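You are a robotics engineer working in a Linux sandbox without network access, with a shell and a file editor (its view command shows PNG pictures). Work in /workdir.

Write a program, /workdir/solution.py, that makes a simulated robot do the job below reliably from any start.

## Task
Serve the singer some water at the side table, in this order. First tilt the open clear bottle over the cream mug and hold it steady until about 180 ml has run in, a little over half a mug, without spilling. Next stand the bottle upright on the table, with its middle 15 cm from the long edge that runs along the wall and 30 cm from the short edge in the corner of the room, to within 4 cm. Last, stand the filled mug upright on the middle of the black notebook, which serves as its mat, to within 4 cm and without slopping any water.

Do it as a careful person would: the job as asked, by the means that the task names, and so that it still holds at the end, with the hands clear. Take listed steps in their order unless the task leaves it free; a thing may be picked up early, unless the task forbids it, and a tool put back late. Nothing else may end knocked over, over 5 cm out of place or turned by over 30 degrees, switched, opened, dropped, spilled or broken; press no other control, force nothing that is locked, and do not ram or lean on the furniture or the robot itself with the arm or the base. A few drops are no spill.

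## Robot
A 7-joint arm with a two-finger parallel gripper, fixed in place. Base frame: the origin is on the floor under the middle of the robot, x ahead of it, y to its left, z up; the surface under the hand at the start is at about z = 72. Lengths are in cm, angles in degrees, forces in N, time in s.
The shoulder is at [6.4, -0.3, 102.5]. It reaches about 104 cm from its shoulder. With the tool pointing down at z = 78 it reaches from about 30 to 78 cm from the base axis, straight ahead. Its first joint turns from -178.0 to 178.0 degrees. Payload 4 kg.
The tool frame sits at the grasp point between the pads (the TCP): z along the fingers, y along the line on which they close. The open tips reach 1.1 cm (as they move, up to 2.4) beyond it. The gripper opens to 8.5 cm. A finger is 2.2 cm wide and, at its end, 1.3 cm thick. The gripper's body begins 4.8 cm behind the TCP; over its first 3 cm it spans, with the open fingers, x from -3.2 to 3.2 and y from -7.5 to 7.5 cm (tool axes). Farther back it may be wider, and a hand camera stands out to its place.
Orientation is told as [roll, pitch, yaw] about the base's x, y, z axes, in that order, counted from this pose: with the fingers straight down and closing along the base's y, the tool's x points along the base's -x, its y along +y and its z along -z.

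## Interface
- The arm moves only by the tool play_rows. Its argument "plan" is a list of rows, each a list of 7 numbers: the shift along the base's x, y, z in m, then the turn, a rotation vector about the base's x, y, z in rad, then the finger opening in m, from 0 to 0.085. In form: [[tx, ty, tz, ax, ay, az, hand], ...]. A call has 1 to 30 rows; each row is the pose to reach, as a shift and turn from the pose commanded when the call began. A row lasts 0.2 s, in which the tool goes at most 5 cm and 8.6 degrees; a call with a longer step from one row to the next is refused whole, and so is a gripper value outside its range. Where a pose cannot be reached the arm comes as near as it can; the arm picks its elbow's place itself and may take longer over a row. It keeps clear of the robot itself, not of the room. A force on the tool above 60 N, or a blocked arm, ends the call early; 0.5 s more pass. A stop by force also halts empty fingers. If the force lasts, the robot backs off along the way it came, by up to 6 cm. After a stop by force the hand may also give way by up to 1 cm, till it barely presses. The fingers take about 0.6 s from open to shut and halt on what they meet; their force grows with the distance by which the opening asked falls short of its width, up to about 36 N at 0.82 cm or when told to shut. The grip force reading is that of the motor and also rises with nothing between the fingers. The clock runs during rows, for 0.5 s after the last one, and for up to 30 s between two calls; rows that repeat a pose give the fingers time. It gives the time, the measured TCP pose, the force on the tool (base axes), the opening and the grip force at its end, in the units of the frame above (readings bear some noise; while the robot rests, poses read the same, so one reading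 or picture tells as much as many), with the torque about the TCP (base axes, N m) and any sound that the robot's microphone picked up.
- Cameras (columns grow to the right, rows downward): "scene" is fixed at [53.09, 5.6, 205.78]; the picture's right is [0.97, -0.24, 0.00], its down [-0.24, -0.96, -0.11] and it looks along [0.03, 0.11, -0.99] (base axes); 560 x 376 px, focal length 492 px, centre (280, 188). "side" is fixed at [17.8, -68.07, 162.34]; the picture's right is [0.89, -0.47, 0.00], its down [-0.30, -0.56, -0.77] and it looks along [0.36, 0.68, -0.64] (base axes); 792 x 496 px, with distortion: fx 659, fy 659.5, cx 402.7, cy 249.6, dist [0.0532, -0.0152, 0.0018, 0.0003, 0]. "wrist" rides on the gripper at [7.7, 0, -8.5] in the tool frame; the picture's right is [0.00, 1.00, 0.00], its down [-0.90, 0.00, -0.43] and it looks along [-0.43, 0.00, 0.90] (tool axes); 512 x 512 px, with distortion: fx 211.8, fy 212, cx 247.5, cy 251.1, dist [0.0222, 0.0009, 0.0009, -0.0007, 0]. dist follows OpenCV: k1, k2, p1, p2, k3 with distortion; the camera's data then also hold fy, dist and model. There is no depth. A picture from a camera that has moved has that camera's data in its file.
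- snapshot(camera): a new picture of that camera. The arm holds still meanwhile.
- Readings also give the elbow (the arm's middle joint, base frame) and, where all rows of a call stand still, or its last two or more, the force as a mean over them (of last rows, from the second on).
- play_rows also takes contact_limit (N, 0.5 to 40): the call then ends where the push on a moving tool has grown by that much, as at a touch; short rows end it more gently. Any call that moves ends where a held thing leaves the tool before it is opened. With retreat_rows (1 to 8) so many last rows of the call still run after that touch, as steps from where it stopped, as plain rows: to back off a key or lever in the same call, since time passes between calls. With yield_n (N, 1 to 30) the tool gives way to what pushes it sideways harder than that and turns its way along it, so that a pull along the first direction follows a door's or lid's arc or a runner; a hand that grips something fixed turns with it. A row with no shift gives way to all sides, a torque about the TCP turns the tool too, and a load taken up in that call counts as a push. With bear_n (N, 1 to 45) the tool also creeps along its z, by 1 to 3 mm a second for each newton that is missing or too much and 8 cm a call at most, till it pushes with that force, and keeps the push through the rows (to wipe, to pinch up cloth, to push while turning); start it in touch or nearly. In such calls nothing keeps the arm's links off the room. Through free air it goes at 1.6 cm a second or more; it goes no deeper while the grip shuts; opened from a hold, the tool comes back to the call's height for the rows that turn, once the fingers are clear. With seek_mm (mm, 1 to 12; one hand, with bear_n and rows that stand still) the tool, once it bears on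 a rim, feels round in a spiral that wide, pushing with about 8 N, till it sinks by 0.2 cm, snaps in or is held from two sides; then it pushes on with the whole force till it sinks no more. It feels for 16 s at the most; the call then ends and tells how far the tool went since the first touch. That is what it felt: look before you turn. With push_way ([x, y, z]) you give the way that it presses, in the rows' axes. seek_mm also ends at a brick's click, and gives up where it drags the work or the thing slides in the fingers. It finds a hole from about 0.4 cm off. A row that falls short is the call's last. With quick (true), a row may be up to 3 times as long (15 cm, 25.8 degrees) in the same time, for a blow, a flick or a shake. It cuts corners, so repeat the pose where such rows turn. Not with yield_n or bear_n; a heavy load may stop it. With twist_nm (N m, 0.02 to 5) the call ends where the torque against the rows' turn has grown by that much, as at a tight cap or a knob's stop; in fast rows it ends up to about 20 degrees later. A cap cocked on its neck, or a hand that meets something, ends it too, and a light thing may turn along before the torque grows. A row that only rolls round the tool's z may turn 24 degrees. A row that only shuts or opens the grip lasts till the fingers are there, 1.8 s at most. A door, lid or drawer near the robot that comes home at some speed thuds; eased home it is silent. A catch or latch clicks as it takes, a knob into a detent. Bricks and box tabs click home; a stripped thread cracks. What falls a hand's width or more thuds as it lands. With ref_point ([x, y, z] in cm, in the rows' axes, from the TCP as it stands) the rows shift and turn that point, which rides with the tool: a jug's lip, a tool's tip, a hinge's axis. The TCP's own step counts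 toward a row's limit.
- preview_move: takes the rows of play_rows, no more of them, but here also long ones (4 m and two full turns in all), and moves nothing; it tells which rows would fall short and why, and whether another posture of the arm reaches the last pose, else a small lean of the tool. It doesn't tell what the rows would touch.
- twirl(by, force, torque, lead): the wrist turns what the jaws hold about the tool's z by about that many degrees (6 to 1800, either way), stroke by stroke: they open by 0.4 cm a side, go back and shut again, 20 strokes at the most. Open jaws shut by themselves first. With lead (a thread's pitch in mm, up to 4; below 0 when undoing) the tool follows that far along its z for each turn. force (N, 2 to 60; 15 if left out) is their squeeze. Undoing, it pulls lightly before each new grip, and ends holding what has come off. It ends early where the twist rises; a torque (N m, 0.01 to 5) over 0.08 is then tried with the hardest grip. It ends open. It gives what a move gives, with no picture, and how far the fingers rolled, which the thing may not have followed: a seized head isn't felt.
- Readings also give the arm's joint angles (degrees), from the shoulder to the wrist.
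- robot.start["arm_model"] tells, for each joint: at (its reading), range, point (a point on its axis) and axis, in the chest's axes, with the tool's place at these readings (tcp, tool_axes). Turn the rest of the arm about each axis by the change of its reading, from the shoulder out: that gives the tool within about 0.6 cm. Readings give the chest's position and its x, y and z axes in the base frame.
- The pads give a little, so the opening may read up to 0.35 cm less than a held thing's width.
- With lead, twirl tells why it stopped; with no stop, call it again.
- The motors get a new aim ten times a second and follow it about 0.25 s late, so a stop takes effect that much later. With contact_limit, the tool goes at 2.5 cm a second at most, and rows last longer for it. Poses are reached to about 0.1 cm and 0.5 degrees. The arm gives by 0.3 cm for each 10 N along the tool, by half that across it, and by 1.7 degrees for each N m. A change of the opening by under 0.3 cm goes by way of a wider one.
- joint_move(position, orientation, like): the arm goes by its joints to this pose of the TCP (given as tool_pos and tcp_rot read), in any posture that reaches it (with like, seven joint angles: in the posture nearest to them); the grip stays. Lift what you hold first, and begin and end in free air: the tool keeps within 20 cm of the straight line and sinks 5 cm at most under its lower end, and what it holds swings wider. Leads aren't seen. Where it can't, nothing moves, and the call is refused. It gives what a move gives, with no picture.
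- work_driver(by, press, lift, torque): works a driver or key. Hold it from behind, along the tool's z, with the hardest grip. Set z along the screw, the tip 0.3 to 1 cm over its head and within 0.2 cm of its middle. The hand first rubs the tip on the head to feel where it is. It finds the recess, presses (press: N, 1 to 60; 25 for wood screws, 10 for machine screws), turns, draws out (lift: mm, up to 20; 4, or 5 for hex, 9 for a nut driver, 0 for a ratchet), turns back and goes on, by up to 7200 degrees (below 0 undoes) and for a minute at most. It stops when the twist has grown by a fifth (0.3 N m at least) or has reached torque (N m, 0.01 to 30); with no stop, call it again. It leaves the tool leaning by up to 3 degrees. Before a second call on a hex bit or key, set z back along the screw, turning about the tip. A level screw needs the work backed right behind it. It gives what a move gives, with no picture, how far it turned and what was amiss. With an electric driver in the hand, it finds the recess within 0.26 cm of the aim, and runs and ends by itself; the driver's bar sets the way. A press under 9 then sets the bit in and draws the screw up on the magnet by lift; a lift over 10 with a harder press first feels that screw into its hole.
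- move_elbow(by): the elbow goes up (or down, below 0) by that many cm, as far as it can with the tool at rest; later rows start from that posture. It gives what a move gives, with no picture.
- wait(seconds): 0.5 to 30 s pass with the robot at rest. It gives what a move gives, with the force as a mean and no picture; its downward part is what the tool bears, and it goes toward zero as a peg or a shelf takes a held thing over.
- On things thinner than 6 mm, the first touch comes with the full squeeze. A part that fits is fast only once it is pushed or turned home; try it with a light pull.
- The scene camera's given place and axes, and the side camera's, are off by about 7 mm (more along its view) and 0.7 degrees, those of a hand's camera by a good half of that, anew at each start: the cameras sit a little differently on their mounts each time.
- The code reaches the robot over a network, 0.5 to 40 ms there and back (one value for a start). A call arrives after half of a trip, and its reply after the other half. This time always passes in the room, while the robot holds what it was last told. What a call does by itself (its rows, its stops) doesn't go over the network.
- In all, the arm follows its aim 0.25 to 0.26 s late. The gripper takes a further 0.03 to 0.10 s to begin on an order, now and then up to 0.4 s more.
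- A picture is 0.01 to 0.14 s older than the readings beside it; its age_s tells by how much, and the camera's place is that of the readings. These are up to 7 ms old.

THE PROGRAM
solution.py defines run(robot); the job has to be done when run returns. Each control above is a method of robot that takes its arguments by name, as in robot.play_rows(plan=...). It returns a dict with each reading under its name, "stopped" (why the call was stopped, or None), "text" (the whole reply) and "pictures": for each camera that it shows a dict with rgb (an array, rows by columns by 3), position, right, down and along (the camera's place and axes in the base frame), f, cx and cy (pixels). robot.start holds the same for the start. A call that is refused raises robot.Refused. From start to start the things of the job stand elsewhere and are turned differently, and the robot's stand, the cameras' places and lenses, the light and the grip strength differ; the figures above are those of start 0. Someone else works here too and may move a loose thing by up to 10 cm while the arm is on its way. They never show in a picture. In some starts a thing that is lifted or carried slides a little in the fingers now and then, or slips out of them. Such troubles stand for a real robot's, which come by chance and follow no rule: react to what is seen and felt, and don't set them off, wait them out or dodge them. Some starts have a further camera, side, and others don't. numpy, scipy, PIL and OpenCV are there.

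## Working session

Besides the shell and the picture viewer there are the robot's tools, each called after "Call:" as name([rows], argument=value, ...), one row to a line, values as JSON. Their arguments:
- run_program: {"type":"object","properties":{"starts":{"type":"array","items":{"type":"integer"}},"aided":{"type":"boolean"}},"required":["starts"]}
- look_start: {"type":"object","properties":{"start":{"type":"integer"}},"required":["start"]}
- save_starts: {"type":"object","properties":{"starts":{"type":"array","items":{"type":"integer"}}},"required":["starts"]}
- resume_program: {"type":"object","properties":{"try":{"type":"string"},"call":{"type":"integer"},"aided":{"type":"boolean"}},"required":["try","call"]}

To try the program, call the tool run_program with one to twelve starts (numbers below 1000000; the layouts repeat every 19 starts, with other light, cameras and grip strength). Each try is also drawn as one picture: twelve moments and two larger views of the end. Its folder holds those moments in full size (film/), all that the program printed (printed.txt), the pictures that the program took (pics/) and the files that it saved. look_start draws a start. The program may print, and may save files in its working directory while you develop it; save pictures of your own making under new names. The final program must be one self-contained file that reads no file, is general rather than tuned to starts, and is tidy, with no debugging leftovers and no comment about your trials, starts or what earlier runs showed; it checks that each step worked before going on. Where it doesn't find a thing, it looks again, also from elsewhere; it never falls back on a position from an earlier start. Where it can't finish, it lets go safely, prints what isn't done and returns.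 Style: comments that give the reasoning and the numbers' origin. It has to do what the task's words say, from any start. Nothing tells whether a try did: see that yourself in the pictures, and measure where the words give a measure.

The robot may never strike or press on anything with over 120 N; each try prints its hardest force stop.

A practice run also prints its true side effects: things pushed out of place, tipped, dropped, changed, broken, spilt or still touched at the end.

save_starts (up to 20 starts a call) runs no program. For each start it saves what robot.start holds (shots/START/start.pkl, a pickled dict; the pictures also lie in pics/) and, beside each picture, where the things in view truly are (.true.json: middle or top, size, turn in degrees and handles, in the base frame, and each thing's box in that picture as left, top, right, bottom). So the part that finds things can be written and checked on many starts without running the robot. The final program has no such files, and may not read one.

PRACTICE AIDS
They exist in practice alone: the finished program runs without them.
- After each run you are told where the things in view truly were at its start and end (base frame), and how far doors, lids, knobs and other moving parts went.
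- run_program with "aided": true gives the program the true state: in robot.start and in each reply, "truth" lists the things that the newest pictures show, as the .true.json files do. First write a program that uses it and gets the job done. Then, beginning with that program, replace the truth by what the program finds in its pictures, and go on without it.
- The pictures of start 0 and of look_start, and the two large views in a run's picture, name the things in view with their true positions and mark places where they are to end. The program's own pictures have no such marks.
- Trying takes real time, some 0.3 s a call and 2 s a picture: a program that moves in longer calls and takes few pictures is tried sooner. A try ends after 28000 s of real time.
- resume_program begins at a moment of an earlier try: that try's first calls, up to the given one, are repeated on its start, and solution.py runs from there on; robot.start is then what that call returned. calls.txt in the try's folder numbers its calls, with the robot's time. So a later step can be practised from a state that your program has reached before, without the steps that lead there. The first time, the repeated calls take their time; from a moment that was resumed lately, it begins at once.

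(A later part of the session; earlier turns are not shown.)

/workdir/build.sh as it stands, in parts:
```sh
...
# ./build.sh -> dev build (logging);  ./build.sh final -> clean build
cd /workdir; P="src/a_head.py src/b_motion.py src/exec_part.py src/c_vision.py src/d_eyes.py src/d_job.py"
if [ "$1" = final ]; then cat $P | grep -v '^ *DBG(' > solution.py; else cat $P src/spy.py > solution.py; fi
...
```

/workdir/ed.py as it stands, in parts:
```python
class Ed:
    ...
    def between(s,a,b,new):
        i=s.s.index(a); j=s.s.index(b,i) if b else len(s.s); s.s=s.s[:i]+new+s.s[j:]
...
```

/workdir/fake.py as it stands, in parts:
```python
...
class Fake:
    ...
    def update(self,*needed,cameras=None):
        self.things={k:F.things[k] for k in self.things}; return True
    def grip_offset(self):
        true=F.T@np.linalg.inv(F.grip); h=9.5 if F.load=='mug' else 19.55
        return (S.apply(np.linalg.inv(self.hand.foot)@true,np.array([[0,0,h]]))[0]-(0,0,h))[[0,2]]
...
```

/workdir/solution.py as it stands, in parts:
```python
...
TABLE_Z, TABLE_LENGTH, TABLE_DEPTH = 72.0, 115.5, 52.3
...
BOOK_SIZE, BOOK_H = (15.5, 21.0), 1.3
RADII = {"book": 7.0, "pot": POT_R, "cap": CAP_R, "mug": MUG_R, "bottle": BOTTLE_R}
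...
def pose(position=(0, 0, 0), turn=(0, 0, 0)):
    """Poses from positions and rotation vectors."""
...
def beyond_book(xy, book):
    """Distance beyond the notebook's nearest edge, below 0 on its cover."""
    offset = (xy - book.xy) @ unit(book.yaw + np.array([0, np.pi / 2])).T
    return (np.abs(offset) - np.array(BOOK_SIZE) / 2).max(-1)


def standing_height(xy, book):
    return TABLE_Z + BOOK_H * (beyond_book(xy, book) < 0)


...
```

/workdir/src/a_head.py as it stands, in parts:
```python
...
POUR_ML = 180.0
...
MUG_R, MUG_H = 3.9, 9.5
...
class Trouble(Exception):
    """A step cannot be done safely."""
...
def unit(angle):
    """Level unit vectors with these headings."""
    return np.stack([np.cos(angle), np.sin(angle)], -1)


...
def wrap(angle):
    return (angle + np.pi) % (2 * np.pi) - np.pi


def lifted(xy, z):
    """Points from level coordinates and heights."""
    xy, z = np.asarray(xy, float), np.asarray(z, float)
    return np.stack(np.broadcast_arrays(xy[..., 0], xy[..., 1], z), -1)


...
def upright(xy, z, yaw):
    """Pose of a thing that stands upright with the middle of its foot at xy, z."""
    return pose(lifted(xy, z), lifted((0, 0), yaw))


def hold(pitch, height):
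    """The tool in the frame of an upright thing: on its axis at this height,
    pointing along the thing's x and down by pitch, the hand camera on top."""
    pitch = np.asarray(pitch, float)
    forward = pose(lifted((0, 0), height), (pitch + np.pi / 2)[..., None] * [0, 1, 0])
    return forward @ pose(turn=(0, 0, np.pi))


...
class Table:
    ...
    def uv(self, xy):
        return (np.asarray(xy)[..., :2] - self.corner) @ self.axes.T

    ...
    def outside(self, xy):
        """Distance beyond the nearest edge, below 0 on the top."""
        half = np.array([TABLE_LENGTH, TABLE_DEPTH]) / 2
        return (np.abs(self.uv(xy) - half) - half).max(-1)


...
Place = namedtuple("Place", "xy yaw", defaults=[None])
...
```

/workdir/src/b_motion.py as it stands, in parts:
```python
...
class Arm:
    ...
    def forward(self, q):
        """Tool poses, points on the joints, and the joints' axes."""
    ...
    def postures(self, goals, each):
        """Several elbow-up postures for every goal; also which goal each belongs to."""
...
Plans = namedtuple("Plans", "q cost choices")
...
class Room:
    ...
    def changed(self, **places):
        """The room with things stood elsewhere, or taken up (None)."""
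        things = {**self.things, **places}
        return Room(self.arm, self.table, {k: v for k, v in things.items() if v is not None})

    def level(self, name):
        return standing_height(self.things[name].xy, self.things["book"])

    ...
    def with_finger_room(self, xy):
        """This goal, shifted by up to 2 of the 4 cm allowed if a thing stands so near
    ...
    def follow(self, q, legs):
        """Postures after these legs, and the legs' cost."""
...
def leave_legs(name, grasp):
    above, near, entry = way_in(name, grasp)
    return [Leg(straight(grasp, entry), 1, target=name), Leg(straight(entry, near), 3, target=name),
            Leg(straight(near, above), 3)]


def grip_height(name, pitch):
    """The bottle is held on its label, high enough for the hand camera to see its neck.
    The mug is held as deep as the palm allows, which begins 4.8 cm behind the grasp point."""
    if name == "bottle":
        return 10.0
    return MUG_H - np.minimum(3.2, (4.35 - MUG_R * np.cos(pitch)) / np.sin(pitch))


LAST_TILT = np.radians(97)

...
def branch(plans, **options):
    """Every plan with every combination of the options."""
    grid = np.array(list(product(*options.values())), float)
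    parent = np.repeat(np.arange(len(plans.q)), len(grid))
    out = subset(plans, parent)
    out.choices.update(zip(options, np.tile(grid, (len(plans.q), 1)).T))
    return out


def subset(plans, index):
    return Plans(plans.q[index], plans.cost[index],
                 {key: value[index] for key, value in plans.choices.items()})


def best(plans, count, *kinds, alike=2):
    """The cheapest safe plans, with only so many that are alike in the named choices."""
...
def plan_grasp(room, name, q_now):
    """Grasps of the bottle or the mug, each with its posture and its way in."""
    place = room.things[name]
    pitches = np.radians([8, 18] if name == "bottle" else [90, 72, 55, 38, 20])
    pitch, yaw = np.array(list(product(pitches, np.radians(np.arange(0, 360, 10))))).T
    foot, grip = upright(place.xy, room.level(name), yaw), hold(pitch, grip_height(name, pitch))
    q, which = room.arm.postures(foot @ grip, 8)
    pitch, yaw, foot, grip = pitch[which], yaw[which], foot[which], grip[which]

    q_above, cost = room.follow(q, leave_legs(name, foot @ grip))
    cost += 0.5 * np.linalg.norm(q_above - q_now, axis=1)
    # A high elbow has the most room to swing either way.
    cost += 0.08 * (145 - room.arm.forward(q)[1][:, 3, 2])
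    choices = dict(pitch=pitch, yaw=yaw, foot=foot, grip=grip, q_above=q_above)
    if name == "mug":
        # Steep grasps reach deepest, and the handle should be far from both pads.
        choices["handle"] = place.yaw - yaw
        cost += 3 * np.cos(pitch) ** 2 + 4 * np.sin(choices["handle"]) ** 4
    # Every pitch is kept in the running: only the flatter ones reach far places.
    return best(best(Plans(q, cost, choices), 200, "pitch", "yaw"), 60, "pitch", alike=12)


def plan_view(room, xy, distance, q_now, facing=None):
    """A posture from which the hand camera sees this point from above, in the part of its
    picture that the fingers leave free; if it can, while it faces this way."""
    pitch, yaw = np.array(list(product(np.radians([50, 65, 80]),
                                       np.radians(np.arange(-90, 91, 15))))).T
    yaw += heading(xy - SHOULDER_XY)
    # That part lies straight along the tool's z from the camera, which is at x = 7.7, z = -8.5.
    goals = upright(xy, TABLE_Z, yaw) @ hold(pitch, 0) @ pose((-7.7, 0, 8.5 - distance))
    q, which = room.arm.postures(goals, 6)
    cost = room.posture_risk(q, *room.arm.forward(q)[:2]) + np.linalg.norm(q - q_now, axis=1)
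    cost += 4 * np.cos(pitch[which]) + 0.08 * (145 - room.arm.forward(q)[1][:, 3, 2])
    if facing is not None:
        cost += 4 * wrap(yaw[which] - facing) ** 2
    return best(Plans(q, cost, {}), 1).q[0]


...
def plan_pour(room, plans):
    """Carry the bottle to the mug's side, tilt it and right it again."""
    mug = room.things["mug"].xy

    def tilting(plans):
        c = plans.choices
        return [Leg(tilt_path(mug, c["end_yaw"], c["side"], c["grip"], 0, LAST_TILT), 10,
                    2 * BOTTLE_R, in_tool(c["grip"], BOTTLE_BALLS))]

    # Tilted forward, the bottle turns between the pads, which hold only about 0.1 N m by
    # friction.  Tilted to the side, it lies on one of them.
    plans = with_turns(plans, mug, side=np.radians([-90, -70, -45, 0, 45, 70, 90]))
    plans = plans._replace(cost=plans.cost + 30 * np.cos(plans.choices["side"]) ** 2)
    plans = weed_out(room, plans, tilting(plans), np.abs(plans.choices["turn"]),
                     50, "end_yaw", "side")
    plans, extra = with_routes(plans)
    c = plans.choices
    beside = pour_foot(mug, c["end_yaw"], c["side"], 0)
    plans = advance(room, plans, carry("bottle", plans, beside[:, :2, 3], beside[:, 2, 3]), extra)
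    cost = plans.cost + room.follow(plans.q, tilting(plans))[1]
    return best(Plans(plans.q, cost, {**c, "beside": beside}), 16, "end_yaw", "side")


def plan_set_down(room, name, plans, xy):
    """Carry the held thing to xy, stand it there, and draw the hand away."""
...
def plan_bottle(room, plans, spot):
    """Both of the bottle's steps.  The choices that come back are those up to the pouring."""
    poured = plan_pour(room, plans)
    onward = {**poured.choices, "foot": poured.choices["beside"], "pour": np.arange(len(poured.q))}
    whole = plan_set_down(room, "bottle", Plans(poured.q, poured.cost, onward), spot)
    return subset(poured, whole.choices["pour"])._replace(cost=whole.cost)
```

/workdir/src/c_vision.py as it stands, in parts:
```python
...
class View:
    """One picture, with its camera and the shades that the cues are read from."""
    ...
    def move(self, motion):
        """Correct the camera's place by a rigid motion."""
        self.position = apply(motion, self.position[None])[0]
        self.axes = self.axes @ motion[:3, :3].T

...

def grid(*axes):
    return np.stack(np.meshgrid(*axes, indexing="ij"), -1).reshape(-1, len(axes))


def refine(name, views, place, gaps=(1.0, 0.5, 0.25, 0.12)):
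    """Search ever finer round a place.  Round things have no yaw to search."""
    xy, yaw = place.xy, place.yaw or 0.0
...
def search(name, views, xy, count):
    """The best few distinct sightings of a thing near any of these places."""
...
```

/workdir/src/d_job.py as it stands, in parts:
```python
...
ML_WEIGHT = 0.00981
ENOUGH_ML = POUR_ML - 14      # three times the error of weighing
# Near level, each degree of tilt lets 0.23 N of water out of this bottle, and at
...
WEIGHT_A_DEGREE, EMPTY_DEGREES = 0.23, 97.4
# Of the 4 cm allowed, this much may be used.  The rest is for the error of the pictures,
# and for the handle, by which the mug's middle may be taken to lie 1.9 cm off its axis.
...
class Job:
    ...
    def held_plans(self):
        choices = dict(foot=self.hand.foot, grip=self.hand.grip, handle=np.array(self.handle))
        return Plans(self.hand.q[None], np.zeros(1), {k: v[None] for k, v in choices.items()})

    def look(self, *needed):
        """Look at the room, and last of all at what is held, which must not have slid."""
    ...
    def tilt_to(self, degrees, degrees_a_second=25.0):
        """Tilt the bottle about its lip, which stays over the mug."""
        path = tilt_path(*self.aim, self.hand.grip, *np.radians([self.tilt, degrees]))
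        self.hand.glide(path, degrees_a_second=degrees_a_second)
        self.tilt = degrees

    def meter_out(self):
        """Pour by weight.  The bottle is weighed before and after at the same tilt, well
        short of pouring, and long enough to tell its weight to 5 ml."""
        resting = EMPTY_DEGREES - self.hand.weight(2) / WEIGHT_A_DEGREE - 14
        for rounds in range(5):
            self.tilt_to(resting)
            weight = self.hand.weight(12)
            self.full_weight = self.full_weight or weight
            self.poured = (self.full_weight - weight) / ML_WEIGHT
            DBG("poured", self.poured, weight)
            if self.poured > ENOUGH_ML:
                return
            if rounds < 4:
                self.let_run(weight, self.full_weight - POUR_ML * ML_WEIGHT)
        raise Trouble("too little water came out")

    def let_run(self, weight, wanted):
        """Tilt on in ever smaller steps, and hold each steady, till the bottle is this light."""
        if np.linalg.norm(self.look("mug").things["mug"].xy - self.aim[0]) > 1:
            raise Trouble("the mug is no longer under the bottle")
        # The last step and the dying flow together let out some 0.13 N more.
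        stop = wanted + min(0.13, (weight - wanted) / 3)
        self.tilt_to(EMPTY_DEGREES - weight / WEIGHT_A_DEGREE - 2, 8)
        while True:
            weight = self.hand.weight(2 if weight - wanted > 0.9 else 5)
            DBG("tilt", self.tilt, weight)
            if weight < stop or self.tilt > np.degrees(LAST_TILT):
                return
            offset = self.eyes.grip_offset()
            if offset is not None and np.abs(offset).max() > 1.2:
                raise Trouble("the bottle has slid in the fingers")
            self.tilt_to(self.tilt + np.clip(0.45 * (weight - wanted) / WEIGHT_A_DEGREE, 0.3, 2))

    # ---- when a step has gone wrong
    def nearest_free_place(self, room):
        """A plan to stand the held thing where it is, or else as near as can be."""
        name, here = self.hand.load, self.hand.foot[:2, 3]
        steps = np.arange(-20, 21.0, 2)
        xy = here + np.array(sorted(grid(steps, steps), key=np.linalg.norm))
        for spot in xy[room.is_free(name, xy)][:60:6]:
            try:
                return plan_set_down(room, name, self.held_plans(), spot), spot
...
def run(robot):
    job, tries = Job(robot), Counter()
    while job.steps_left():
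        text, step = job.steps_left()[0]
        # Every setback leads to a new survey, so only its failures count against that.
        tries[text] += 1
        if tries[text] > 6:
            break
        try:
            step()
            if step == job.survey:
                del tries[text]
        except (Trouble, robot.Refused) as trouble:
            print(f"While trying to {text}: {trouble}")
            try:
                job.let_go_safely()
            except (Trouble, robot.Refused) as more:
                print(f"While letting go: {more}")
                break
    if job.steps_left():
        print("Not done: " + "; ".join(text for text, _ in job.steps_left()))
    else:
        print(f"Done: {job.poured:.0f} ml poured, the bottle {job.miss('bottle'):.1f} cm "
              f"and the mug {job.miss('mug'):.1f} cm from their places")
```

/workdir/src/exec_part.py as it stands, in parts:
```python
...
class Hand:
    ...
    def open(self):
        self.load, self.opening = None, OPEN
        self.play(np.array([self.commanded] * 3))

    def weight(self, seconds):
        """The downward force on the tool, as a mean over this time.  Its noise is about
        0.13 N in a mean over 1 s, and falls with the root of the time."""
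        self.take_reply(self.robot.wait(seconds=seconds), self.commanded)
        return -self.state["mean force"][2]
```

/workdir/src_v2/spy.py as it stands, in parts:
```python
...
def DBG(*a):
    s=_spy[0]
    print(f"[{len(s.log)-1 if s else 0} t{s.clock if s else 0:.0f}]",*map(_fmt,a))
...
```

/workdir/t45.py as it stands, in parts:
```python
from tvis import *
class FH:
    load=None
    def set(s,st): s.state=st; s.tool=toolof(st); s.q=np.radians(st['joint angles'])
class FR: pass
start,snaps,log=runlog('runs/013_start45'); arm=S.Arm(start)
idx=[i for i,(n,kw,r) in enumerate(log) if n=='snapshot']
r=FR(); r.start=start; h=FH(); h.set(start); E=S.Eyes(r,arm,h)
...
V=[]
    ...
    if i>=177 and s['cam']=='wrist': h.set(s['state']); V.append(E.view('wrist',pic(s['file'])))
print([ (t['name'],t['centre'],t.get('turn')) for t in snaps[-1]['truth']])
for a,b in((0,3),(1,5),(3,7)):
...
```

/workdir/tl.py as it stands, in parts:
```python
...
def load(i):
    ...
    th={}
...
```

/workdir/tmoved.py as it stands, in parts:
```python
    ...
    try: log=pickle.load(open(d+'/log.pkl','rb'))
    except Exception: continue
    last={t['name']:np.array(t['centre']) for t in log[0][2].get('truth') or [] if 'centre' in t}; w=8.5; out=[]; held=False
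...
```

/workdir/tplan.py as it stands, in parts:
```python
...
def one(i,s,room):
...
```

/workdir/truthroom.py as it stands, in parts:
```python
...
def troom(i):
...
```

```bash
cd /workdir; sed -i "s/for t in snaps\[-1\]\['truth'\]\]/for t in snaps[-1]['truth'] if 'centre' in t]/" t45.py; OMP_NUM_THREADS=1 python3 t45.py; sed -i "s/    except Exception: continue/    except Exception: continue\n    if len(log[0])<3: continue/" tmoved.py; python3 tmoved.py
```

```text
[('water bottle', [54.2, 48.7, 82.6], None), ('mug', [67.8, -0.9, 78.0], None), ('notebook', [71.2, -1.1, 72.6], None)]
book=(70.9,-1.0,-6)b0.64/2.8 pot=(64.5,43.1)b0.65/1.5 cap=(76.2,22.9)b0.72/2.0 mug=(68.2,0.8)b0.32/3.0 bottle=(54.2,48.6)b0.54/1.0
(68.3,0.7)b0.61/3.0
[('cream', array([0.55, 1.  ])), ('light', array([0.91, 1.  ])), ('light', array([0.98, 1.  ]))]
[('cream', array([0.71, 1.  ])), ('light', array([0.87, 1.  ])), ('light', array([0.84, 1.  ]))]
[('cream', array([0.29, 1.  ])), ('light', array([0.64, 1.  ])), ('light', array([0.97, 1.  ]))]
book=(70.9,-1.0,-6)b0.66/3.4 pot=(64.5,43.1)b0.70/3.4 cap=(76.2,22.9)b0.78/4.0 mug=(68.9,0.2)b0.26/3.3 bottle=(54.3,48.6)b0.71/2.4
(68.4,0.6)b0.58/3.3
[('cream', array([0.73, 1.  ])), ('light', array([0.89, 1.  ])), ('light', array([0.84, 1.  ]))]
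[('cream', array([0.29, 1.  ])), ('light', array([0.63, 1.  ])), ('light', array([0.96, 1.  ]))]
[('cream', array([0.28, 0.53])), ('light', array([0., 0.])), ('light', array([0., 0.]))]
[('cream', array([0.38, 1.  ])), ('light', array([0.85, 1.  ])), ('light', array([0.98, 1.  ]))]
book=(70.9,-1.0,-6)b0.68/3.4 pot=(64.5,43.1)b0.67/2.9 cap=(76.2,22.9)b0.79/4.0 mug=(68.8,0.2)b0.33/3.1 bottle=(54.3,48.6)b0.78/2.0
(68.5,0.6)b0.60/3.0
[('cream', array([0.28, 0.53])), ('light', array([0., 0.])), ('light', array([0., 0.]))]
[('cream', array([0.38, 1.  ])), ('light', array([0.8, 1. ])), ('light', array([0.98, 1.  ]))]
[('cream', array([0.21, 0.74])), ('light', array([0.56, 0.67])), ('light', array([0.61, 0.62]))]
[('cream', array([0.85, 1.  ])), ('light', array([0.84, 1.  ])), ('light', array([0.82, 1.  ]))]
runs/010_start41 [(94, 'notebook', [8.0, -7.4, 0.0])]
```

```bash
cd /workdir; python3 - <<'E'
from ed import Ed
with Ed('c_vision.py') as e:
    e('''    def read(self, shade, points):''','''    def lowered(self, by):
        """A copy in which things that stand this high seem to stand on the bare table,
        for which the cues are laid out."""
        other = copy(self)
        other.move(pose((0, 0, -by)))
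        return other

    def read(self, shade, points):''')
    e.between('''    options = []
    for name in RADII:''','''    chosen = max(''','''    options = []
    for name in RADII:
        step = 2.0 if name == "book" else 1.0
        xy = table.xy(grid(np.arange(1, TABLE_LENGTH, step), np.arange(1, TABLE_DEPTH, step)))
        options.append(search(name, views, xy, 3))
        if name in ("bottle", "mug"):
            on_book = xy[beyond_book(xy, options[0][0].place) < 0]
            options[-1] += search(name, [view.lowered(BOOK_H) for view in views], on_book, 1)
''')
with Ed('d_eyes.py') as e:
    e('''            # The cues are laid out for things on the bare table.
            for view in views:
                view.move(pose((0, 0, TABLE_Z - standing_height(old.xy, self.things["book"]))))
''','''            height = standing_height(old.xy, self.things["book"]) - TABLE_Z
            views = [view.lowered(height) for view in views]
''')
E
cat ed.py; ./build.sh; sed -n '/^def find_things/,/^def best_motion/p' solution.py; OMP_NUM_THREADS=1 python3 t45.py | grep book=; cat tplan.py truthroom.py
```

```text
class Ed:
    def __init__(s,f): s.f='/workdir/src/'+f; s.s=open(s.f).read()
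    def __enter__(s): return s
    def __call__(s,a,b):
        assert s.s.count(a)==1,(s.s.count(a),a); s.s=s.s.replace(a,b)
    def between(s,a,b,new):
        i=s.s.index(a); j=s.s.index(b,i) if b else len(s.s); s.s=s.s[:i]+new+s.s[j:]
    def __exit__(s,t,*a):
        if t is None: open(s.f,'w').write(s.s)
def find_things(views, table):
    """One sighting of each thing, such that no two are of the same place."""
    def clashes(sightings):
        return sum(np.linalg.norm(a.place.xy - b.place.xy) < max(RADII[m], RADII[n])
                   for (m, a), (n, b) in combinations(zip(RADII, sightings), 2)
                   if {m, n} != {"book", "mug"})

    options = []
    for name in RADII:
        step = 2.0 if name == "book" else 1.0
        xy = table.xy(grid(np.arange(1, TABLE_LENGTH, step), np.arange(1, TABLE_DEPTH, step)))
        options.append(search(name, views, xy, 3))
        if name in ("bottle", "mug"):
            on_book = xy[beyond_book(xy, options[0][0].place) < 0]
            options[-1] += search(name, [view.lowered(BOOK_H) for view in views], on_book, 1)
    chosen = max(product(*options), key=lambda pick: sum(s.belief for s in pick) - clashes(pick))
    return dict(zip(RADII, chosen))


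def best_motion(view, cues_at, pivot, freedoms, gaps):
book=(70.9,-1.0,-6)b0.64/2.8 pot=(64.5,43.1)b0.65/1.5 cap=(76.2,22.9)b0.72/2.0 mug=(68.4,0.7)b0.61/3.0 bottle=(54.2,48.6)b0.54/1.0
book=(70.9,-1.0,-6)b0.66/3.4 pot=(64.5,43.1)b0.70/3.4 cap=(76.2,22.9)b0.78/4.0 mug=(68.5,0.6)b0.58/3.3 bottle=(54.3,48.6)b0.71/2.4
book=(70.9,-1.0,-6)b0.68/3.4 pot=(64.5,43.1)b0.67/2.9 cap=(76.2,22.9)b0.79/4.0 mug=(68.5,0.7)b0.61/3.0 bottle=(54.3,48.6)b0.78/2.0
from truthroom import *; import time,sys
np.set_printoptions(precision=0,suppress=True,linewidth=200)
D=np.degrees
def one(i,s,room):
    t=time.time(); q=np.radians(s['joint angles']); goal=room.table.xy(S.SPOT)
    try:
        p=S.plan_grasp(room,'bottle',q); c0=p.cost[0]; r2=room.changed(bottle=None)
        goal=r2.with_finger_room(goal); p=S.plan_bottle(r2,p,goal); c={k:v[0] for k,v in p.choices.items()}
        az=S.heading(room.things['bottle'].xy-S.SHOULDER_XY)
        print(i,'B %.0f %.0f'%(c0,p.cost[0]),D([c['pitch'],S.wrap(c['yaw']-az),c['side'],c['turn']]),c['height'],c['bulge'],'%.0fs'%(time.time()-t),end=' ')
        r3=room.changed(bottle=S.Place(goal)); t=time.time()
        p=S.plan_grasp(r3,'mug',p.q[0]); c0=p.cost[0]
        p=S.plan_set_down(r3.changed(mug=None),'mug',p,room.things['book'].xy); c={k:v[0] for k,v in p.choices.items()}
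        az=S.heading(room.things['mug'].xy-S.SHOULDER_XY)
        print('  M %.0f %.0f'%(c0,p.cost[0]),D([c['pitch'],S.wrap(c['yaw']-az),S.wrap(c['handle']),c['turn']]),c['height'],c['bulge'],'%.0fs'%(time.time()-t))
    except S.Trouble as e:
        import traceback; print(i,'FAIL',[f.name for f in traceback.extract_tb(e.__traceback__)])
if __name__=='__main__':
  for i in map(int,sys.argv[1:]) if sys.argv[1:] else range(19): one(i,*troom(i))
from tl import *
import solution as S
POT={0:(55,10),1:(48,14),2:(36.2,8),3:(43,12),4:(66,12),5:(50,3),6:(40,8),7:(38,11),8:(42,11),9:(40,11),10:(37.8,8),11:(56,9),12:(53.5,8),13:(39,9),14:(50.1,14.9),15:(63,10),16:(60,10),17:(68,10),18:(55,10)}
def troom(i):
    s,th=load(i); c,U,V=frame(th); T=S.Table(c-.5*U-.9*V,np.arctan2(U[1],U[0]))
    P=lambda n:S.Place(np.array(th[n]['centre'][:2]),np.radians(th[n]['yaw']))
    return s,S.Room(S.Arm(s),T,dict(bottle=P('water bottle'),mug=S.Place(*tplaces(th)['mug']),book=P('notebook'),pot=S.Place(T.xy(np.add(POT[i%19],(2.9,4.6))))))
```

```bash
cd /workdir
cat > tstress.py <<'E'
from tplan import *
def moved(seed):
    rng=np.random.default_rng(seed); s,room=troom(seed%19); name=['bottle','mug','book','mug','pot'][seed//19%5]; r={**S.RADII,'book':11}
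    for _ in range(500):
        p=room.things[name]; xy=p.xy+rng.uniform(5,10)*S.unit(rng.uniform(0,7))
        if room.table.outside(xy)<-r[name]+(1 if name=='book' else -2) and all(np.linalg.norm(xy-o.xy)>r[name]+r[k]+2 for k,o in room.things.items() if k!=name) and np.linalg.norm(xy-room.table.xy(S.SPOT))>r[name]+4: break
    return s,room.changed(**{name:S.Place(xy,p.yaw and p.yaw+rng.normal(0,.3))}),name
if __name__=='__main__':
  for seed in (range(*map(int,sys.argv[1:])) if ',' not in sys.argv[1] else map(int,filter(None,sys.argv[1].split(',')))):
    s,room,name=moved(seed); print(name,room.table.uv(room.things[name].xy),end=' '); one(seed,s,room); sys.stdout.flush()
E
export OMP_NUM_THREADS=1; (python3 tstress.py 0 95 2 > st0.txt &  python3 tstress.py 1 95 2 > st1.txt; wait); cat st0.txt st1.txt | grep -c .; grep FAIL st0.txt st1.txt | cut -c1-200; cat st0.txt st1.txt | python3 -c "
import sys,re,numpy as np
B=[];M=[]
for l in sys.stdin:
    b=re.search(r' B \d+ (\d+)',l); m=re.search(r' M \d+ (\d+)',l)
    if b:B.append(int(b[1]))
    if m:M.append(int(m[1]))
print(np.percentile(B,[25,50,75,90,100]),np.percentile(M,[25,50,75,90,100]))"
```

```text
95
st0.txt:mug [23. 12.] 28 FAIL ['one', 'plan_bottle', 'plan_set_down', 'weed_out', 'best']
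st0.txt:mug [41. 22.] 30 FAIL ['one', 'plan_bottle', 'plan_set_down', 'weed_out', 'best']
st0.txt:mug [26. 25.] 66 FAIL ['one', 'plan_bottle', 'plan_set_down', 'weed_out', 'best']
st1.txt:mug [ 7. 45.] 29 FAIL ['one', 'plan_bottle', 'plan_set_down', 'weed_out', 'best']
st1.txt:mug [22. 24.] 59 FAIL ['one', 'plan_bottle', 'plan_set_down', 'weed_out', 'best']
st1.txt:pot [40. 20.] 85 FAIL ['one', 'plan_bottle', 'plan_set_down', 'weed_out', 'best']
[13.  17.  28.  34.4 55. ] [ 5.  8. 10. 15. 30.]
```

```bash
cd /workdir; cat > tdiag.py <<'E'
from tstress import *
for seed in map(int,sys.argv[1:]):
    s,room,name=moved(seed); T=room.table
    print(seed,'base',T.uv(np.array([6,0])),{k:T.uv(p.xy).round().tolist() for k,p in room.things.items()},'handle',round(np.degrees(S.wrap(T.yaw-room.things['mug'].yaw))))
    r2=room.changed(bottle=None); goal=r2.with_finger_room(T.xy(S.SPOT)); print('  goal',T.uv(goal).round(1).tolist(),'dist',round(np.linalg.norm(goal-S.SHOULDER_XY)))
    try:
        p=S.plan_grasp(r2.changed(bottle=S.Place(goal)),'bottle',np.radians(s['joint angles']))
        print('  grasps at goal:',len(p.q),sorted({(int(round(np.degrees(S.wrap(T.yaw-y)))),int(round(np.degrees(pp))),int(c)) for y,pp,c in zip(p.choices['yaw'],p.choices['pitch'],p.cost)},key=lambda x:x[2])[:8])
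    except S.Trouble: print('  no grasp at goal')
E
OMP_NUM_THREADS=1 python3 tdiag.py 28 30 66 29 59 85; OMP_NUM_THREADS=1 python3 tl.py | cut -c1-150
```

```text
28 base [30. 79.] {'bottle': [55.0, 34.0], 'mug': [23.0, 12.0], 'book': [79.0, 42.0], 'pot': [43.0, 16.0]} handle 75
  goal [32.0, 14.8] dist 65
  no grasp at goal
30 base [25. 73.] {'bottle': [61.0, 21.0], 'mug': [41.0, 22.0], 'book': [75.0, 42.0], 'pot': [59.0, 14.0]} handle -63
  goal [30.0, 15.0] dist 58
  grasps at goal: 2 [(-60, 8, 20), (-60, 18, 21)]
66 base [30. 79.] {'bottle': [55.0, 34.0], 'mug': [26.0, 25.0], 'book': [79.0, 42.0], 'pot': [43.0, 16.0]} handle 88
  goal [30.4, 14.1] dist 65
  no grasp at goal
29 base [35. 73.] {'bottle': [39.0, 25.0], 'mug': [7.0, 45.0], 'book': [73.0, 37.0], 'pot': [41.0, 13.0]} handle -92
  goal [29.3, 15.2] dist 58
  grasps at goal: 3 [(-70, 18, 23), (-120, 18, 28)]
59 base [35. 79.] {'bottle': [39.0, 24.0], 'mug': [22.0, 24.0], 'book': [84.0, 38.0], 'pot': [39.0, 13.0]} handle 161
  goal [28.1, 15.5] dist 64
  no grasp at goal
85 base [30. 79.] {'bottle': [55.0, 34.0], 'mug': [18.0, 19.0], 'book': [79.0, 42.0], 'pot': [40.0, 20.0]} handle 80
  goal [29.3, 14.7] dist 65
  no grasp at goal
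0 135.0 base [30.  82.7] bot [64.  39.2] 49.0 mug [42.5 45.7] 34.0 hd -163 nb [97.7 28.1] 81.0 goal 64.0 pot 
1 90.0 base [29.9 77.7] bot [64.2 41.8] 46.0 mug [49.3 36.3] 40.0 hd 55 nb [92.7 25.6] 78.0 goal 57.0 pot 
2 135.0 base [30.  82.7] bot [38.2 22.7] 56.0 mug [12.1 24.7] 58.0 hd 54 nb [83.4 37.6] 64.0 goal 64.0 pot [38.6 11.7]
3 135.0 base [29.9 87.7] bot [37.2 45.1] 39.0 mug [13.8 36.4] 51.0 hd -111 nb [84.1 24.3] 77.0 goal 69.0 pot 
4 135.0 base [59.9 82.7] bot [96.9 43.7] 48.0 mug [51.6 13.5] 66.0 hd -12 nb [107.7  16.2] 76.0 goal 72.0 pot 
5 90.0 base [29.9 77.7] bot [51.3 30.8] 46.0 mug [20.5 33.4] 39.0 hd -144 nb [87.3 28.9] 72.0 goal 57.0 pot 
6 135.0 base [29.9 87.7] bot [31.7 23.6] 60.0 mug [12.6 33.8] 54.0 hd -128 nb [67.3 35.3] 58.0 goal 69.0 pot 
7 135.0 base [24.9 87.7] bot [43.  45.6] 40.0 mug [11.9 43.5] 44.0 hd -91 nb [76.1 38.2] 65.0 goal 68.0 pot 
8 135.0 base [24.9 82.7] bot [42.3 40.6] 40.0 mug [15.6 42.9] 38.0 hd -19 nb [83.3 36. ] 69.0 goal 63.0 pot 
9 135.0 base [24.9 82.7] bot [54.8 32.7] 52.0 mug [18. 20.] 60.0 hd 179 nb [78.4 40.6] 62.0 goal 63.0 pot 
10 90.0 base [34.9 77.7] bot [38.  23.6] 48.0 mug [ 4.5 37.7] 46.0 hd -37 nb [72.1 36.2] 51.0 goal 57.0 pot [40.2 11.7]
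11 90.0 base [24.9 77.7] bot [60.6 20.3] 63.0 mug [41.9 12.9] 61.0 hd 6 nb [74.9 41.5] 58.0 goal 57.0 pot 
12 90.0 base [34.9 77.7] bot [55.  40.4] 37.0 mug [30.4 41.6] 30.0 hd -75 nb [98.7 24.6] 79.0 goal 57.0 pot [55.9 11.7]
13 135.0 base [30.  82.7] bot [51.7 35.6] 46.0 mug [10.  26.1] 58.0 hd 101 nb [81.7 39.4] 61.0 goal 64.0 pot 
14 135.0 base [30.  82.7] bot [70.2 39.9] 53.0 mug [22.9 35.8] 44.0 hd 67 nb [88.  40.5] 66.0 goal 64.0 pot [52.5 18.6]
15 135.0 base [29.9 87.7] bot [72.1 24.9] 70.0 mug [54.6 38.5] 49.0 hd -85 nb [95.6 39.9] 75.0 goal 69.0 pot 
16 135.0 base [34.9 82.7] bot [77.3 33.4] 59.0 mug [50.1 40.1] 40.0 hd 124 nb [106.   28.3] 84.0 goal 64.0 pot 
17 180.0 base [29.9 77.7] bot [66.2 26.7] 59.0 mug [66.3 43. ] 46.0 hd 134 nb [100.2  41.1] 74.0 goal 63.0 pot 
18 135.0 base [34.9 87.7] bot [59.5 29.1] 58.0 mug [40.1 45.9] 37.0 hd 175 nb [101.8  35. ] 79.0 goal 69.0 pot 
```

```bash
cd /workdir; for d in runs/013*; do echo $d; grep -E "\] (poured|tilt) " $d/out.txt | sed -E 's/^\[[0-9]+ t([0-9]+)\] (tilt|poured) /\1:/' | tr '\n' '|'; echo; awk '/poured 0.00/{f=1} f&&/\] grip /{printf "%s,%s(%s) ",$4,$5,$6} /poured 1[6-9]/{f=0}' $d/out.txt; echo; done
```

```text
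runs/013_start41
91:0.00 3.25|96:81.27 3.26|100:83.27 3.33|104:85.27 2.93|108:87.27 2.74|112:89.27 2.37|119:91.00 1.82|126:91.66 1.57|140:187.56 1.41|
-0.01,-0.05(0.66) -0.34,-0.06(0.68) -0.36,-0.04(0.68) -0.31,-0.05(0.69) -0.40,-0.05(0.71) -0.37,-0.04(0.72) -0.37,-0.07(0.74) 
runs/013_start43
97:0.00 3.24|102:81.31 3.12|106:83.31 3.24|110:85.31 2.90|114:87.31 2.68|118:89.31 2.01|125:90.36 1.70|132:90.80 1.57|146:169.22 1.58|
0.20,-0.02(0.73) 0.21,0.02(0.71) 0.20,-0.01(0.72) 0.24,0.00(0.73) 0.25,-0.01(0.70) 0.34,-0.01(0.72) 0.36,-0.02(0.73) 
runs/013_start44
88:0.00 3.19|93:81.53 2.99|97:83.53 3.44|101:85.53 2.91|105:87.53 2.54|109:89.53 2.23|116:91.11 1.75|122:91.74 1.31|136:185.52 1.37|
0.21,-0.04(0.65) 0.04,-0.04(0.72) 0.08,-0.05(0.71) 0.06,-0.03(0.71) 0.04,-0.01(0.71) 0.05,-0.04(0.72) 0.04,-0.03(0.73) 
runs/013_start45
96:0.00 3.17|102:81.62 3.16|106:83.62 3.16|110:85.62 2.89|114:87.62 2.39|118:89.55 2.10|125:90.91 1.64|132:91.37 1.40|146:186.54 1.34|
0.09,0.06(0.66) 0.11,0.03(0.63) 0.13,0.05(0.65) 0.08,0.04(0.64) 0.11,0.01(0.66) 0.07,0.01(0.66) 0.05,0.05(0.69) 
runs/013_start47
169:0.00 3.20|175:81.49 3.19|179:83.49 3.13|183:85.49 3.02|187:87.49 2.49|190:89.49 2.17|197:90.93 1.70|204:91.45 1.56|218:170.23 1.53|
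-0.08,-0.01(0.72) -0.03,-0.04(0.73) 0.01,-0.07(0.72) -0.06,-0.07(0.72) -0.08,-0.04(0.72) -0.02,-0.04(0.73) 0.03,-0.05(0.71) 
runs/013_start48
100:0.00 3.14|107:81.75 3.17|111:83.75 3.08|115:85.75 2.97|119:87.75 2.34|123:89.64 2.20|130:91.25 1.66|136:91.81 1.38|150:182.47 1.35|
0.83,0.16(0.60) -0.41,-0.13(0.60) -0.38,-0.13(0.60) -0.35,-0.13(0.60) -0.09,-0.14(0.59) -0.52,-0.19(0.62) -0.48,-0.15(0.62) 
runs/013_start49
94:0.00 3.17|100:81.62 3.13|103:83.62 3.18|107:85.62 3.03|111:87.62 2.55|115:89.62 2.20|122:91.17 1.76|129:91.87 1.41|143:180.43 1.40|
0.06,0.07(0.75) 0.06,0.02(0.76) 0.03,0.06(0.74) -0.00,0.03(0.75) 0.03,0.02(0.75) 0.07,0.03(0.74) 0.05,0.03(0.74) 
runs/013_start51
94:0.00 3.31|100:81.01 3.02|104:83.01 3.36|108:85.01 3.01|112:87.01 2.75|116:89.01 2.45|120:90.78 1.84|127:91.36 1.46|141:188.58 1.46|
0.11,0.05(0.68) 0.16,-0.03(0.69) 0.21,-0.00(0.69) 0.14,-0.01(0.69) 0.19,-0.03(0.70) 0.17,-0.00(0.68) 0.18,-0.02(0.69) 
```

```bash
cd /workdir; python3 - <<'E'
import pickle,glob,numpy as np
for d in sorted(glob.glob('runs/*')):
    try: log=pickle.load(open(d+'/log.pkl','rb'))
    except Exception: continue
    if len(log[0])<3: continue
    w=[(kw['seconds'],r['mean force']) for n,kw,r in log[1:] if n=='wait' and kw['seconds']>=8]
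    # empty-hand single readings
    f=np.array([r['force'] for n,kw,r in log[1:] if n in('joint_move','play_rows') and r['grip_width']>8.3 and not r['stopped']])
    if w: print(d[5:],[(s,m) for s,m in w][:4],'empty',len(f),f.mean(0).round(2),f.std(0).round(2))
E
python3 - <<'E'
import pickle
log=pickle.load(open('/workdir/runs/013_start41/log.pkl','rb'))
print([r['text'] for n,kw,r in log[1:] if n=='wait'][2])
E
```

```text
008_start38 [(12, [0.03, 0.05, -3.17]), (12, [0.0, -0.05, -1.39])] empty 19 [-0.04  0.02 -0.04] [0.34 0.43 0.4 ]
009_start40 [(12, [0.05, 0.01, -3.13]), (12, [0.01, 0.01, -1.36])] empty 19 [-0.19 -0.24 -0.11] [0.59 0.55 0.55]
009_start42 [(12, [0.01, 0.06, -3.16]), (12, [-0.07, 0.03, -1.28])] empty 18 [-0.18 -0.01 -0.02] [0.43 0.37 0.46]
010_start39 [(12, [0.03, 0.02, -3.21]), (12, [0.09, 0.01, -1.47])] empty 18 [ 0.08  0.07 -0.18] [0.44 0.6  0.4 ]
010_start41 [(12, [0.07, -0.08, -3.27]), (12, [0.03, 0.01, -1.46])] empty 14 [ 0.23 -0.06  0.04] [0.54 0.43 0.54]
010_start43 [(12, [0.05, 0.04, -3.15]), (12, [-0.06, -0.02, -1.34])] empty 28 [-0.11  0.06  0.16] [0.43 0.45 0.63]
010_start44 [(12, [0.05, 0.0, -3.17]), (12, [0.03, -0.03, -1.32])] empty 69 [ 0.03 -0.01 -0.07] [0.42 0.54 0.51]
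010_start45 [(12, [-0.06, -0.05, -3.15]), (12, [-0.02, 0.03, -1.33])] empty 68 [-0.02 -0.08  0.04] [0.45 0.42 0.49]
010_start46 [(12, [-0.03, 0.01, -3.18]), (12, [-0.01, 0.08, -1.34])] empty 28 [-0.08 -0.05 -0.05] [0.44 0.52 0.58]
010_start47 [(12, [0.0, -0.03, -3.19])] empty 46 [-0.07  0.05 -0.  ] [0.48 0.48 0.53]
010_start49 [(12, [0.01, -0.02, -3.24]), (12, [0.02, 0.1, -1.5])] empty 50 [-0.16 -0.03 -0.01] [0.44 0.53 0.52]
010_start50 [(12, [-0.06, 0.02, -3.27]), (12, [0.08, 0.04, -1.45])] empty 18 [-0.07 -0.12 -0.06] [0.3  0.59 0.59]
010_start52 [(12, [-0.03, 0.04, -3.11]), (12, [0.01, 0.03, -1.23])] empty 18 [-0.08 -0.28  0.23] [0.51 0.34 0.48]
013_start41 [(12, [0.06, 0.08, -3.25]), (12, [-0.01, -0.02, -1.41])] empty 38 [-0.02  0.1   0.06] [0.52 0.43 0.49]
013_start43 [(12, [0.03, -0.01, -3.24]), (12, [0.0, 0.1, -1.58])] empty 26 [ 0.27 -0.01 -0.01] [0.36 0.58 0.48]
013_start44 [(12, [0.04, 0.0, -3.19]), (12, [-0.01, 0.03, -1.37])] empty 25 [-0.05 -0.01  0.08] [0.6  0.42 0.48]
013_start45 [(12, [-0.08, 0.01, -3.17]), (12, [0.0, -0.02, -1.34])] empty 65 [-0.01 -0.04 -0.06] [0.51 0.49 0.47]
013_start47 [(12, [-0.02, 0.0, -3.2]), (12, [-0.06, -0.04, -1.53])] empty 66 [ 0.05 -0.02  0.01] [0.49 0.55 0.44]
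013_start48 [(12, [0.03, -0.02, -3.14]), (12, [0.08, -0.01, -1.35])] empty 26 [-0.07  0.04  0.02] [0.53 0.47 0.43]
013_start49 [(12, [-0.04, 0.05, -3.17]), (12, [0.01, 0.0, -1.4])] empty 36 [0.12 0.04 0.11] [0.51 0.48 0.43]
013_start51 [(12, [0.01, 0.01, -3.31]), (12, [0.02, 0.02, -1.46])] empty 24 [-0.07 -0.02  0.1 ] [0.52 0.42 0.47]
clock: 91.0
tool_pos: [35.36, 52.71, 81.83]
tcp_rot: [64.6, 13.5, 2.4]
force: [0.0, 0.7, -2.9]
mean force: [0.06, 0.08, -3.25]
ft_torque: [-0.03, 0.12, 0.03]
grip_width: 5.95
grip_force: 31.3
joint angles: [-1.0, 80.7, -61.5, 109.7, 35.5, -8.6, 126.6]
elbow: [47.49, -1.47, 109.74]
chest position: [-0.02, 0.01, 102.48]
chest axes: [[1.0, 0.0, 0.0], [0.0, 1.0, -0.0001], [0.0, 0.0001, 1.0]]
```

```bash
cd /workdir; rm -rf src_v3; cp -r src src_v3; python3 - <<'E'
from ed import Ed
with Ed('b_motion.py') as e:
    e.between('def grip_height(name, pitch):','LAST_TILT =','''def grips(name):
    """The pitches and heights at which a thing may be held, and what each costs."""
    if name == "bottle":
        # At 10 cm the hand camera sees the neck.  At 12 the hand also passes over the mug
        # and the pot, but a slide would soon take the pads onto the bottle's shoulder.
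        return np.radians([8, 18, 18]), np.array([10.0, 10.0, 12.0]), np.array([0, 0, 12])
    # As deep as the palm allows, which begins 4.8 cm behind the grasp point.
    pitch = np.radians([90, 72, 55, 38, 20])
    depth = np.minimum(3.2, (4.35 - MUG_R * np.cos(pitch)) / np.sin(pitch))
    return pitch, MUG_H - depth, 3 * np.cos(pitch) ** 2


''')
    e.between('''    place = room.things[name]
    pitches =''','def plan_view','''    place, (pitch, height, extra) = room.things[name], grips(name)
    kind, yaw = grid(np.arange(len(pitch)), np.arange(0, 360, 10)).T
    foot, grip = upright(place.xy, room.level(name), np.radians(yaw)), hold(pitch, height)[kind]
    q, which = room.arm.postures(foot @ grip, 8)
    kind, yaw, foot, grip = kind[which], np.radians(yaw[which]), foot[which], grip[which]

    q_above, cost = room.follow(q, leave_legs(name, foot @ grip))
    cost += extra[kind] + 0.5 * np.linalg.norm(q_above - q_now, axis=1)
    # A high elbow has the most room to swing either way.
    cost += 0.08 * (145 - room.arm.forward(q)[1][:, 3, 2])
    choices = dict(kind=kind, yaw=yaw, foot=foot, grip=grip, q_above=q_above)
    if name == "mug":
        # The handle should be far from both pads.
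        choices["handle"] = place.yaw - yaw
        cost += 4 * np.sin(choices["handle"]) ** 4
    # Every kind of grip is kept in the running, since each reaches places that others don't.
    return best(best(Plans(q, cost, choices), 200, "kind", "yaw"), 60, "kind", alike=12)


''')
    e('''    grid = np.array(list(product(*options.values())), float)
    parent = np.repeat(np.arange(len(plans.q)), len(grid))
    out = subset(plans, parent)
    out.choices.update(zip(options, np.tile(grid, (len(plans.q), 1)).T))''','''    combined = grid(*options.values()).astype(float)
    out = subset(plans, np.repeat(np.arange(len(plans.q)), len(combined)))
    out.choices.update(zip(options, np.tile(combined, (len(plans.q), 1)).T))''')
    e('''    pitch, yaw = np.array(list(product(np.radians([50, 65, 80]),
                                       np.radians(np.arange(-90, 91, 15))))).T
''','''    pitch, yaw = np.radians(grid([50, 65, 80], np.arange(-90, 91, 15))).T
''')
    e('''np.abs(plans.choices["turn"]),
                     50, "end_yaw", "side")''','''np.abs(plans.choices["turn"]),
                     60, "kind", "end_yaw", "side")''')
    e('''16, "end_yaw", "side")''','''24, "kind", "end_yaw", "side")''')
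    e('''    whole = plan_set_down(room, "bottle", Plans(poured.q, poured.cost, onward), spot)
''','''    try:
        whole = plan_set_down(room, "bottle", Plans(poured.q, poured.cost, onward), spot)
    except Trouble:
        return best(poured, 1)      # the second step will need a grasp of its own
''')
with Ed('c_vision.py') as e:
    e('''def grid(*axes):
    return np.stack(np.meshgrid(*axes, indexing="ij"), -1).reshape(-1, len(axes))


''','')
with Ed('a_head.py') as e:
    e('''def lifted(xy, z):''','''def grid(*axes):
    """All combinations of these values, one in each row."""
    return np.stack(np.meshgrid(*axes, indexing="ij"), -1).reshape(-1, len(axes))


def lifted(xy, z):''')
with Ed('d_job.py') as e:
    e('''choices = dict(foot=self.hand.foot, grip=self.hand.grip, handle=np.array(self.handle))
        return Plans(self.hand.q[None], np.zeros(1), {k: v[None] for k, v in choices.items()})''',
      '''choices = dict(kind=0, foot=self.hand.foot, grip=self.hand.grip, handle=self.handle)
        return Plans(self.hand.q[None], np.zeros(1), {k: np.array([v]) for k, v in choices.items()})''')
    e.between('ENOUGH_ML =','# Of the 4 cm','''ENOUGH_ML = POUR_ML - 15      # a shortfall beyond this is no error of weighing
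# Near level, each degree of tilt lets 0.22 N of water out of this bottle, and at
# 98 degrees that line comes to no weight at all.  Both were weighed in the hand.
WEIGHT_A_DEGREE, EMPTY_DEGREES = 0.22, 98.0
''')
    e.between('    def meter_out(self):','    # ---- when a step','''    def meter_out(self):
        """Pour by weight.  Before and after, the bottle is weighed well short of pouring."""
        resting = EMPTY_DEGREES - self.hand.weight(2) / WEIGHT_A_DEGREE - 14
        for rounds in range(5):
            self.tilt_to(resting)
            weight = self.hand.weight(12 if self.full_weight else 24)
            self.full_weight = self.full_weight or weight
            self.poured = (self.full_weight - weight) / ML_WEIGHT
            DBG("poured", self.poured, weight)
            if self.poured > ENOUGH_ML:
                return
            if rounds < 4:
                self.let_run(weight, self.full_weight - POUR_ML * ML_WEIGHT)
        raise Trouble("too little water came out")

    def let_run(self, weight, wanted):
        """Tilt on in small steps, and hold each steady, till the bottle is this light."""
        hand = self.hand
        if np.linalg.norm(self.look("mug").things["mug"].xy - self.aim[0]) > 1:
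            raise Trouble("the mug is no longer under the bottle")
        self.tilt_to(EMPTY_DEGREES - weight / WEIGHT_A_DEGREE - 2, 8)
        # Short weighings are good to 0.1 N and lag the flow by 0.2 N, so they stop well short.
        while self.tilt < np.degrees(LAST_TILT) and (lack := hand.weight(2) - wanted) > 0.7:
            self.tilt_on(min(2, 0.4 * lack / WEIGHT_A_DEGREE), 5)
        # The flow dies down in 3 s.  Then a weighing that is good to 4 ml sets the last step.
        hand.weight(3)
        lack = hand.weight(16) - wanted
        self.tilt_on(np.clip(lack / WEIGHT_A_DEGREE, 0, 3), 0.6)
        hand.weight(5)

    def tilt_on(self, degrees, degrees_a_second):
        """Tilt further, if the lip is still where it should be."""
        offset = self.eyes.grip_offset()
        DBG("tilt", self.tilt, degrees, -self.hand.state["mean force"][2] if "mean force" in self.hand.state else 0)
        if offset is not None and np.abs(offset).max() > 1.2:
            raise Trouble("the bottle has slid in the fingers")
        self.tilt_to(min(self.tilt + degrees, np.degrees(LAST_TILT)), degrees_a_second)

''')
    e('tries[text] > 6','tries[text] > 8')
with Ed('exec_part.py') as e:
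    e('''Its noise is about
        0.13 N in a mean over 1 s''','''Its noise is about
        0.16 N in a mean over 1 s''')
E
sed -i "s/c\['pitch'\]/np.radians(c['kind'])/g" tplan.py; ./build.sh; export OMP_NUM_THREADS=1; python3 tstress.py 28,30,66, & python3 tstress.py 29,59,85,; wait
```

```text
mug [23. 12.] 28 B 3 14 [  0.  44. -70.  35.] 74.8 0.0 4s 28 FAIL ['one', 'plan_grasp', 'best']
mug [ 7. 45.] 29 B 5 19 [  1.  64. -70.  90.] 74.8 0.0 5s   M 15 17 [   1.  114. -158. -112.] 74.8 0.0 3s
mug [41. 22.] 30 B 4 21 [  1.  45. -90.  37.] 74.8 -10.0 5s   M 3 4 [  1.   7. -17. -62.] 74.8 0.0 3s
mug [22. 24.] 59 B 5 11 [  1.  39. -70.  37.] 74.8 0.0 5s   M 14 23 [  1. -78. 174. -43.] 74.8 -10.0 4s
mug [26. 25.] 66 B 3 14 [  0.  64. -70.  53.] 74.8 0.0 7s   M 10 15 [  1.  11. 167. -16.] 74.8 0.0 5s
pot [40. 20.] 85 B 3 17 [  0.  44. -70.  40.] 74.8 0.0 6s   M 6 16 [   0.  -16. -165.   37.] 74.8 -10.0 4s
```

```bash
cd /workdir; export OMP_NUM_THREADS=1; python3 tdiag.py 28 30 66 29 59 85 2>&1 | grep -v base | cut -c1-200 | head -3; sed -i "s/p.choices\['pitch'\]/np.radians(p.choices['kind'])/" tdiag.py;  python3 tdiag.py 28 30 66 29 59 85 2>&1 | cut -c1-200
```

```text
  goal [32.0, 14.8] dist 65
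Traceback (most recent call last):
  File "/workdir/tdiag.py", line 8, in <module>
28 base [30. 79.] {'bottle': [55.0, 34.0], 'mug': [23.0, 12.0], 'book': [79.0, 42.0], 'pot': [43.0, 16.0]} handle 75
  goal [32.0, 14.8] dist 65
  grasps at goal: 12 [(-125, 2, 23), (-125, 2, 24), (-115, 2, 24), (-135, 2, 26), (-65, 2, 26), (-55, 2, 27), (-105, 2, 29)]
30 base [25. 73.] {'bottle': [61.0, 21.0], 'mug': [41.0, 22.0], 'book': [75.0, 42.0], 'pot': [59.0, 14.0]} handle -63
  goal [30.0, 15.0] dist 58
  grasps at goal: 5 [(-60, 0, 20), (-60, 1, 21), (-60, 2, 30), (-110, 2, 32)]
66 base [30. 79.] {'bottle': [55.0, 34.0], 'mug': [26.0, 25.0], 'book': [79.0, 42.0], 'pot': [43.0, 16.0]} handle 88
  goal [30.4, 14.1] dist 65
  grasps at goal: 8 [(-115, 2, 21), (-125, 2, 22), (-135, 2, 24), (-105, 2, 31)]
29 base [35. 73.] {'bottle': [39.0, 25.0], 'mug': [7.0, 45.0], 'book': [73.0, 37.0], 'pot': [41.0, 13.0]} handle -92
  goal [29.3, 15.2] dist 58
  grasps at goal: 14 [(-130, 2, 22), (-140, 2, 22), (-60, 2, 22), (-70, 1, 23), (-140, 2, 23), (-150, 2, 24), (-70, 2, 27), (-120, 1, 28)]
59 base [35. 79.] {'bottle': [39.0, 24.0], 'mug': [22.0, 24.0], 'book': [84.0, 38.0], 'pot': [39.0, 13.0]} handle 161
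  goal [28.1, 15.5] dist 64
  grasps at goal: 12 [(-145, 2, 22), (-135, 2, 23), (-145, 2, 23), (-125, 2, 24), (-155, 2, 25), (-155, 2, 26), (-115, 2, 28), (-115, 2, 29)]
85 base [30. 79.] {'bottle': [55.0, 34.0], 'mug': [18.0, 19.0], 'book': [79.0, 42.0], 'pot': [40.0, 20.0]} handle 80
  goal [29.3, 14.7] dist 65
  grasps at goal: 12 [(-65, 2, 23), (-75, 2, 27), (-115, 2, 28), (-105, 2, 29), (-85, 2, 35), (-95, 2, 36)]
```

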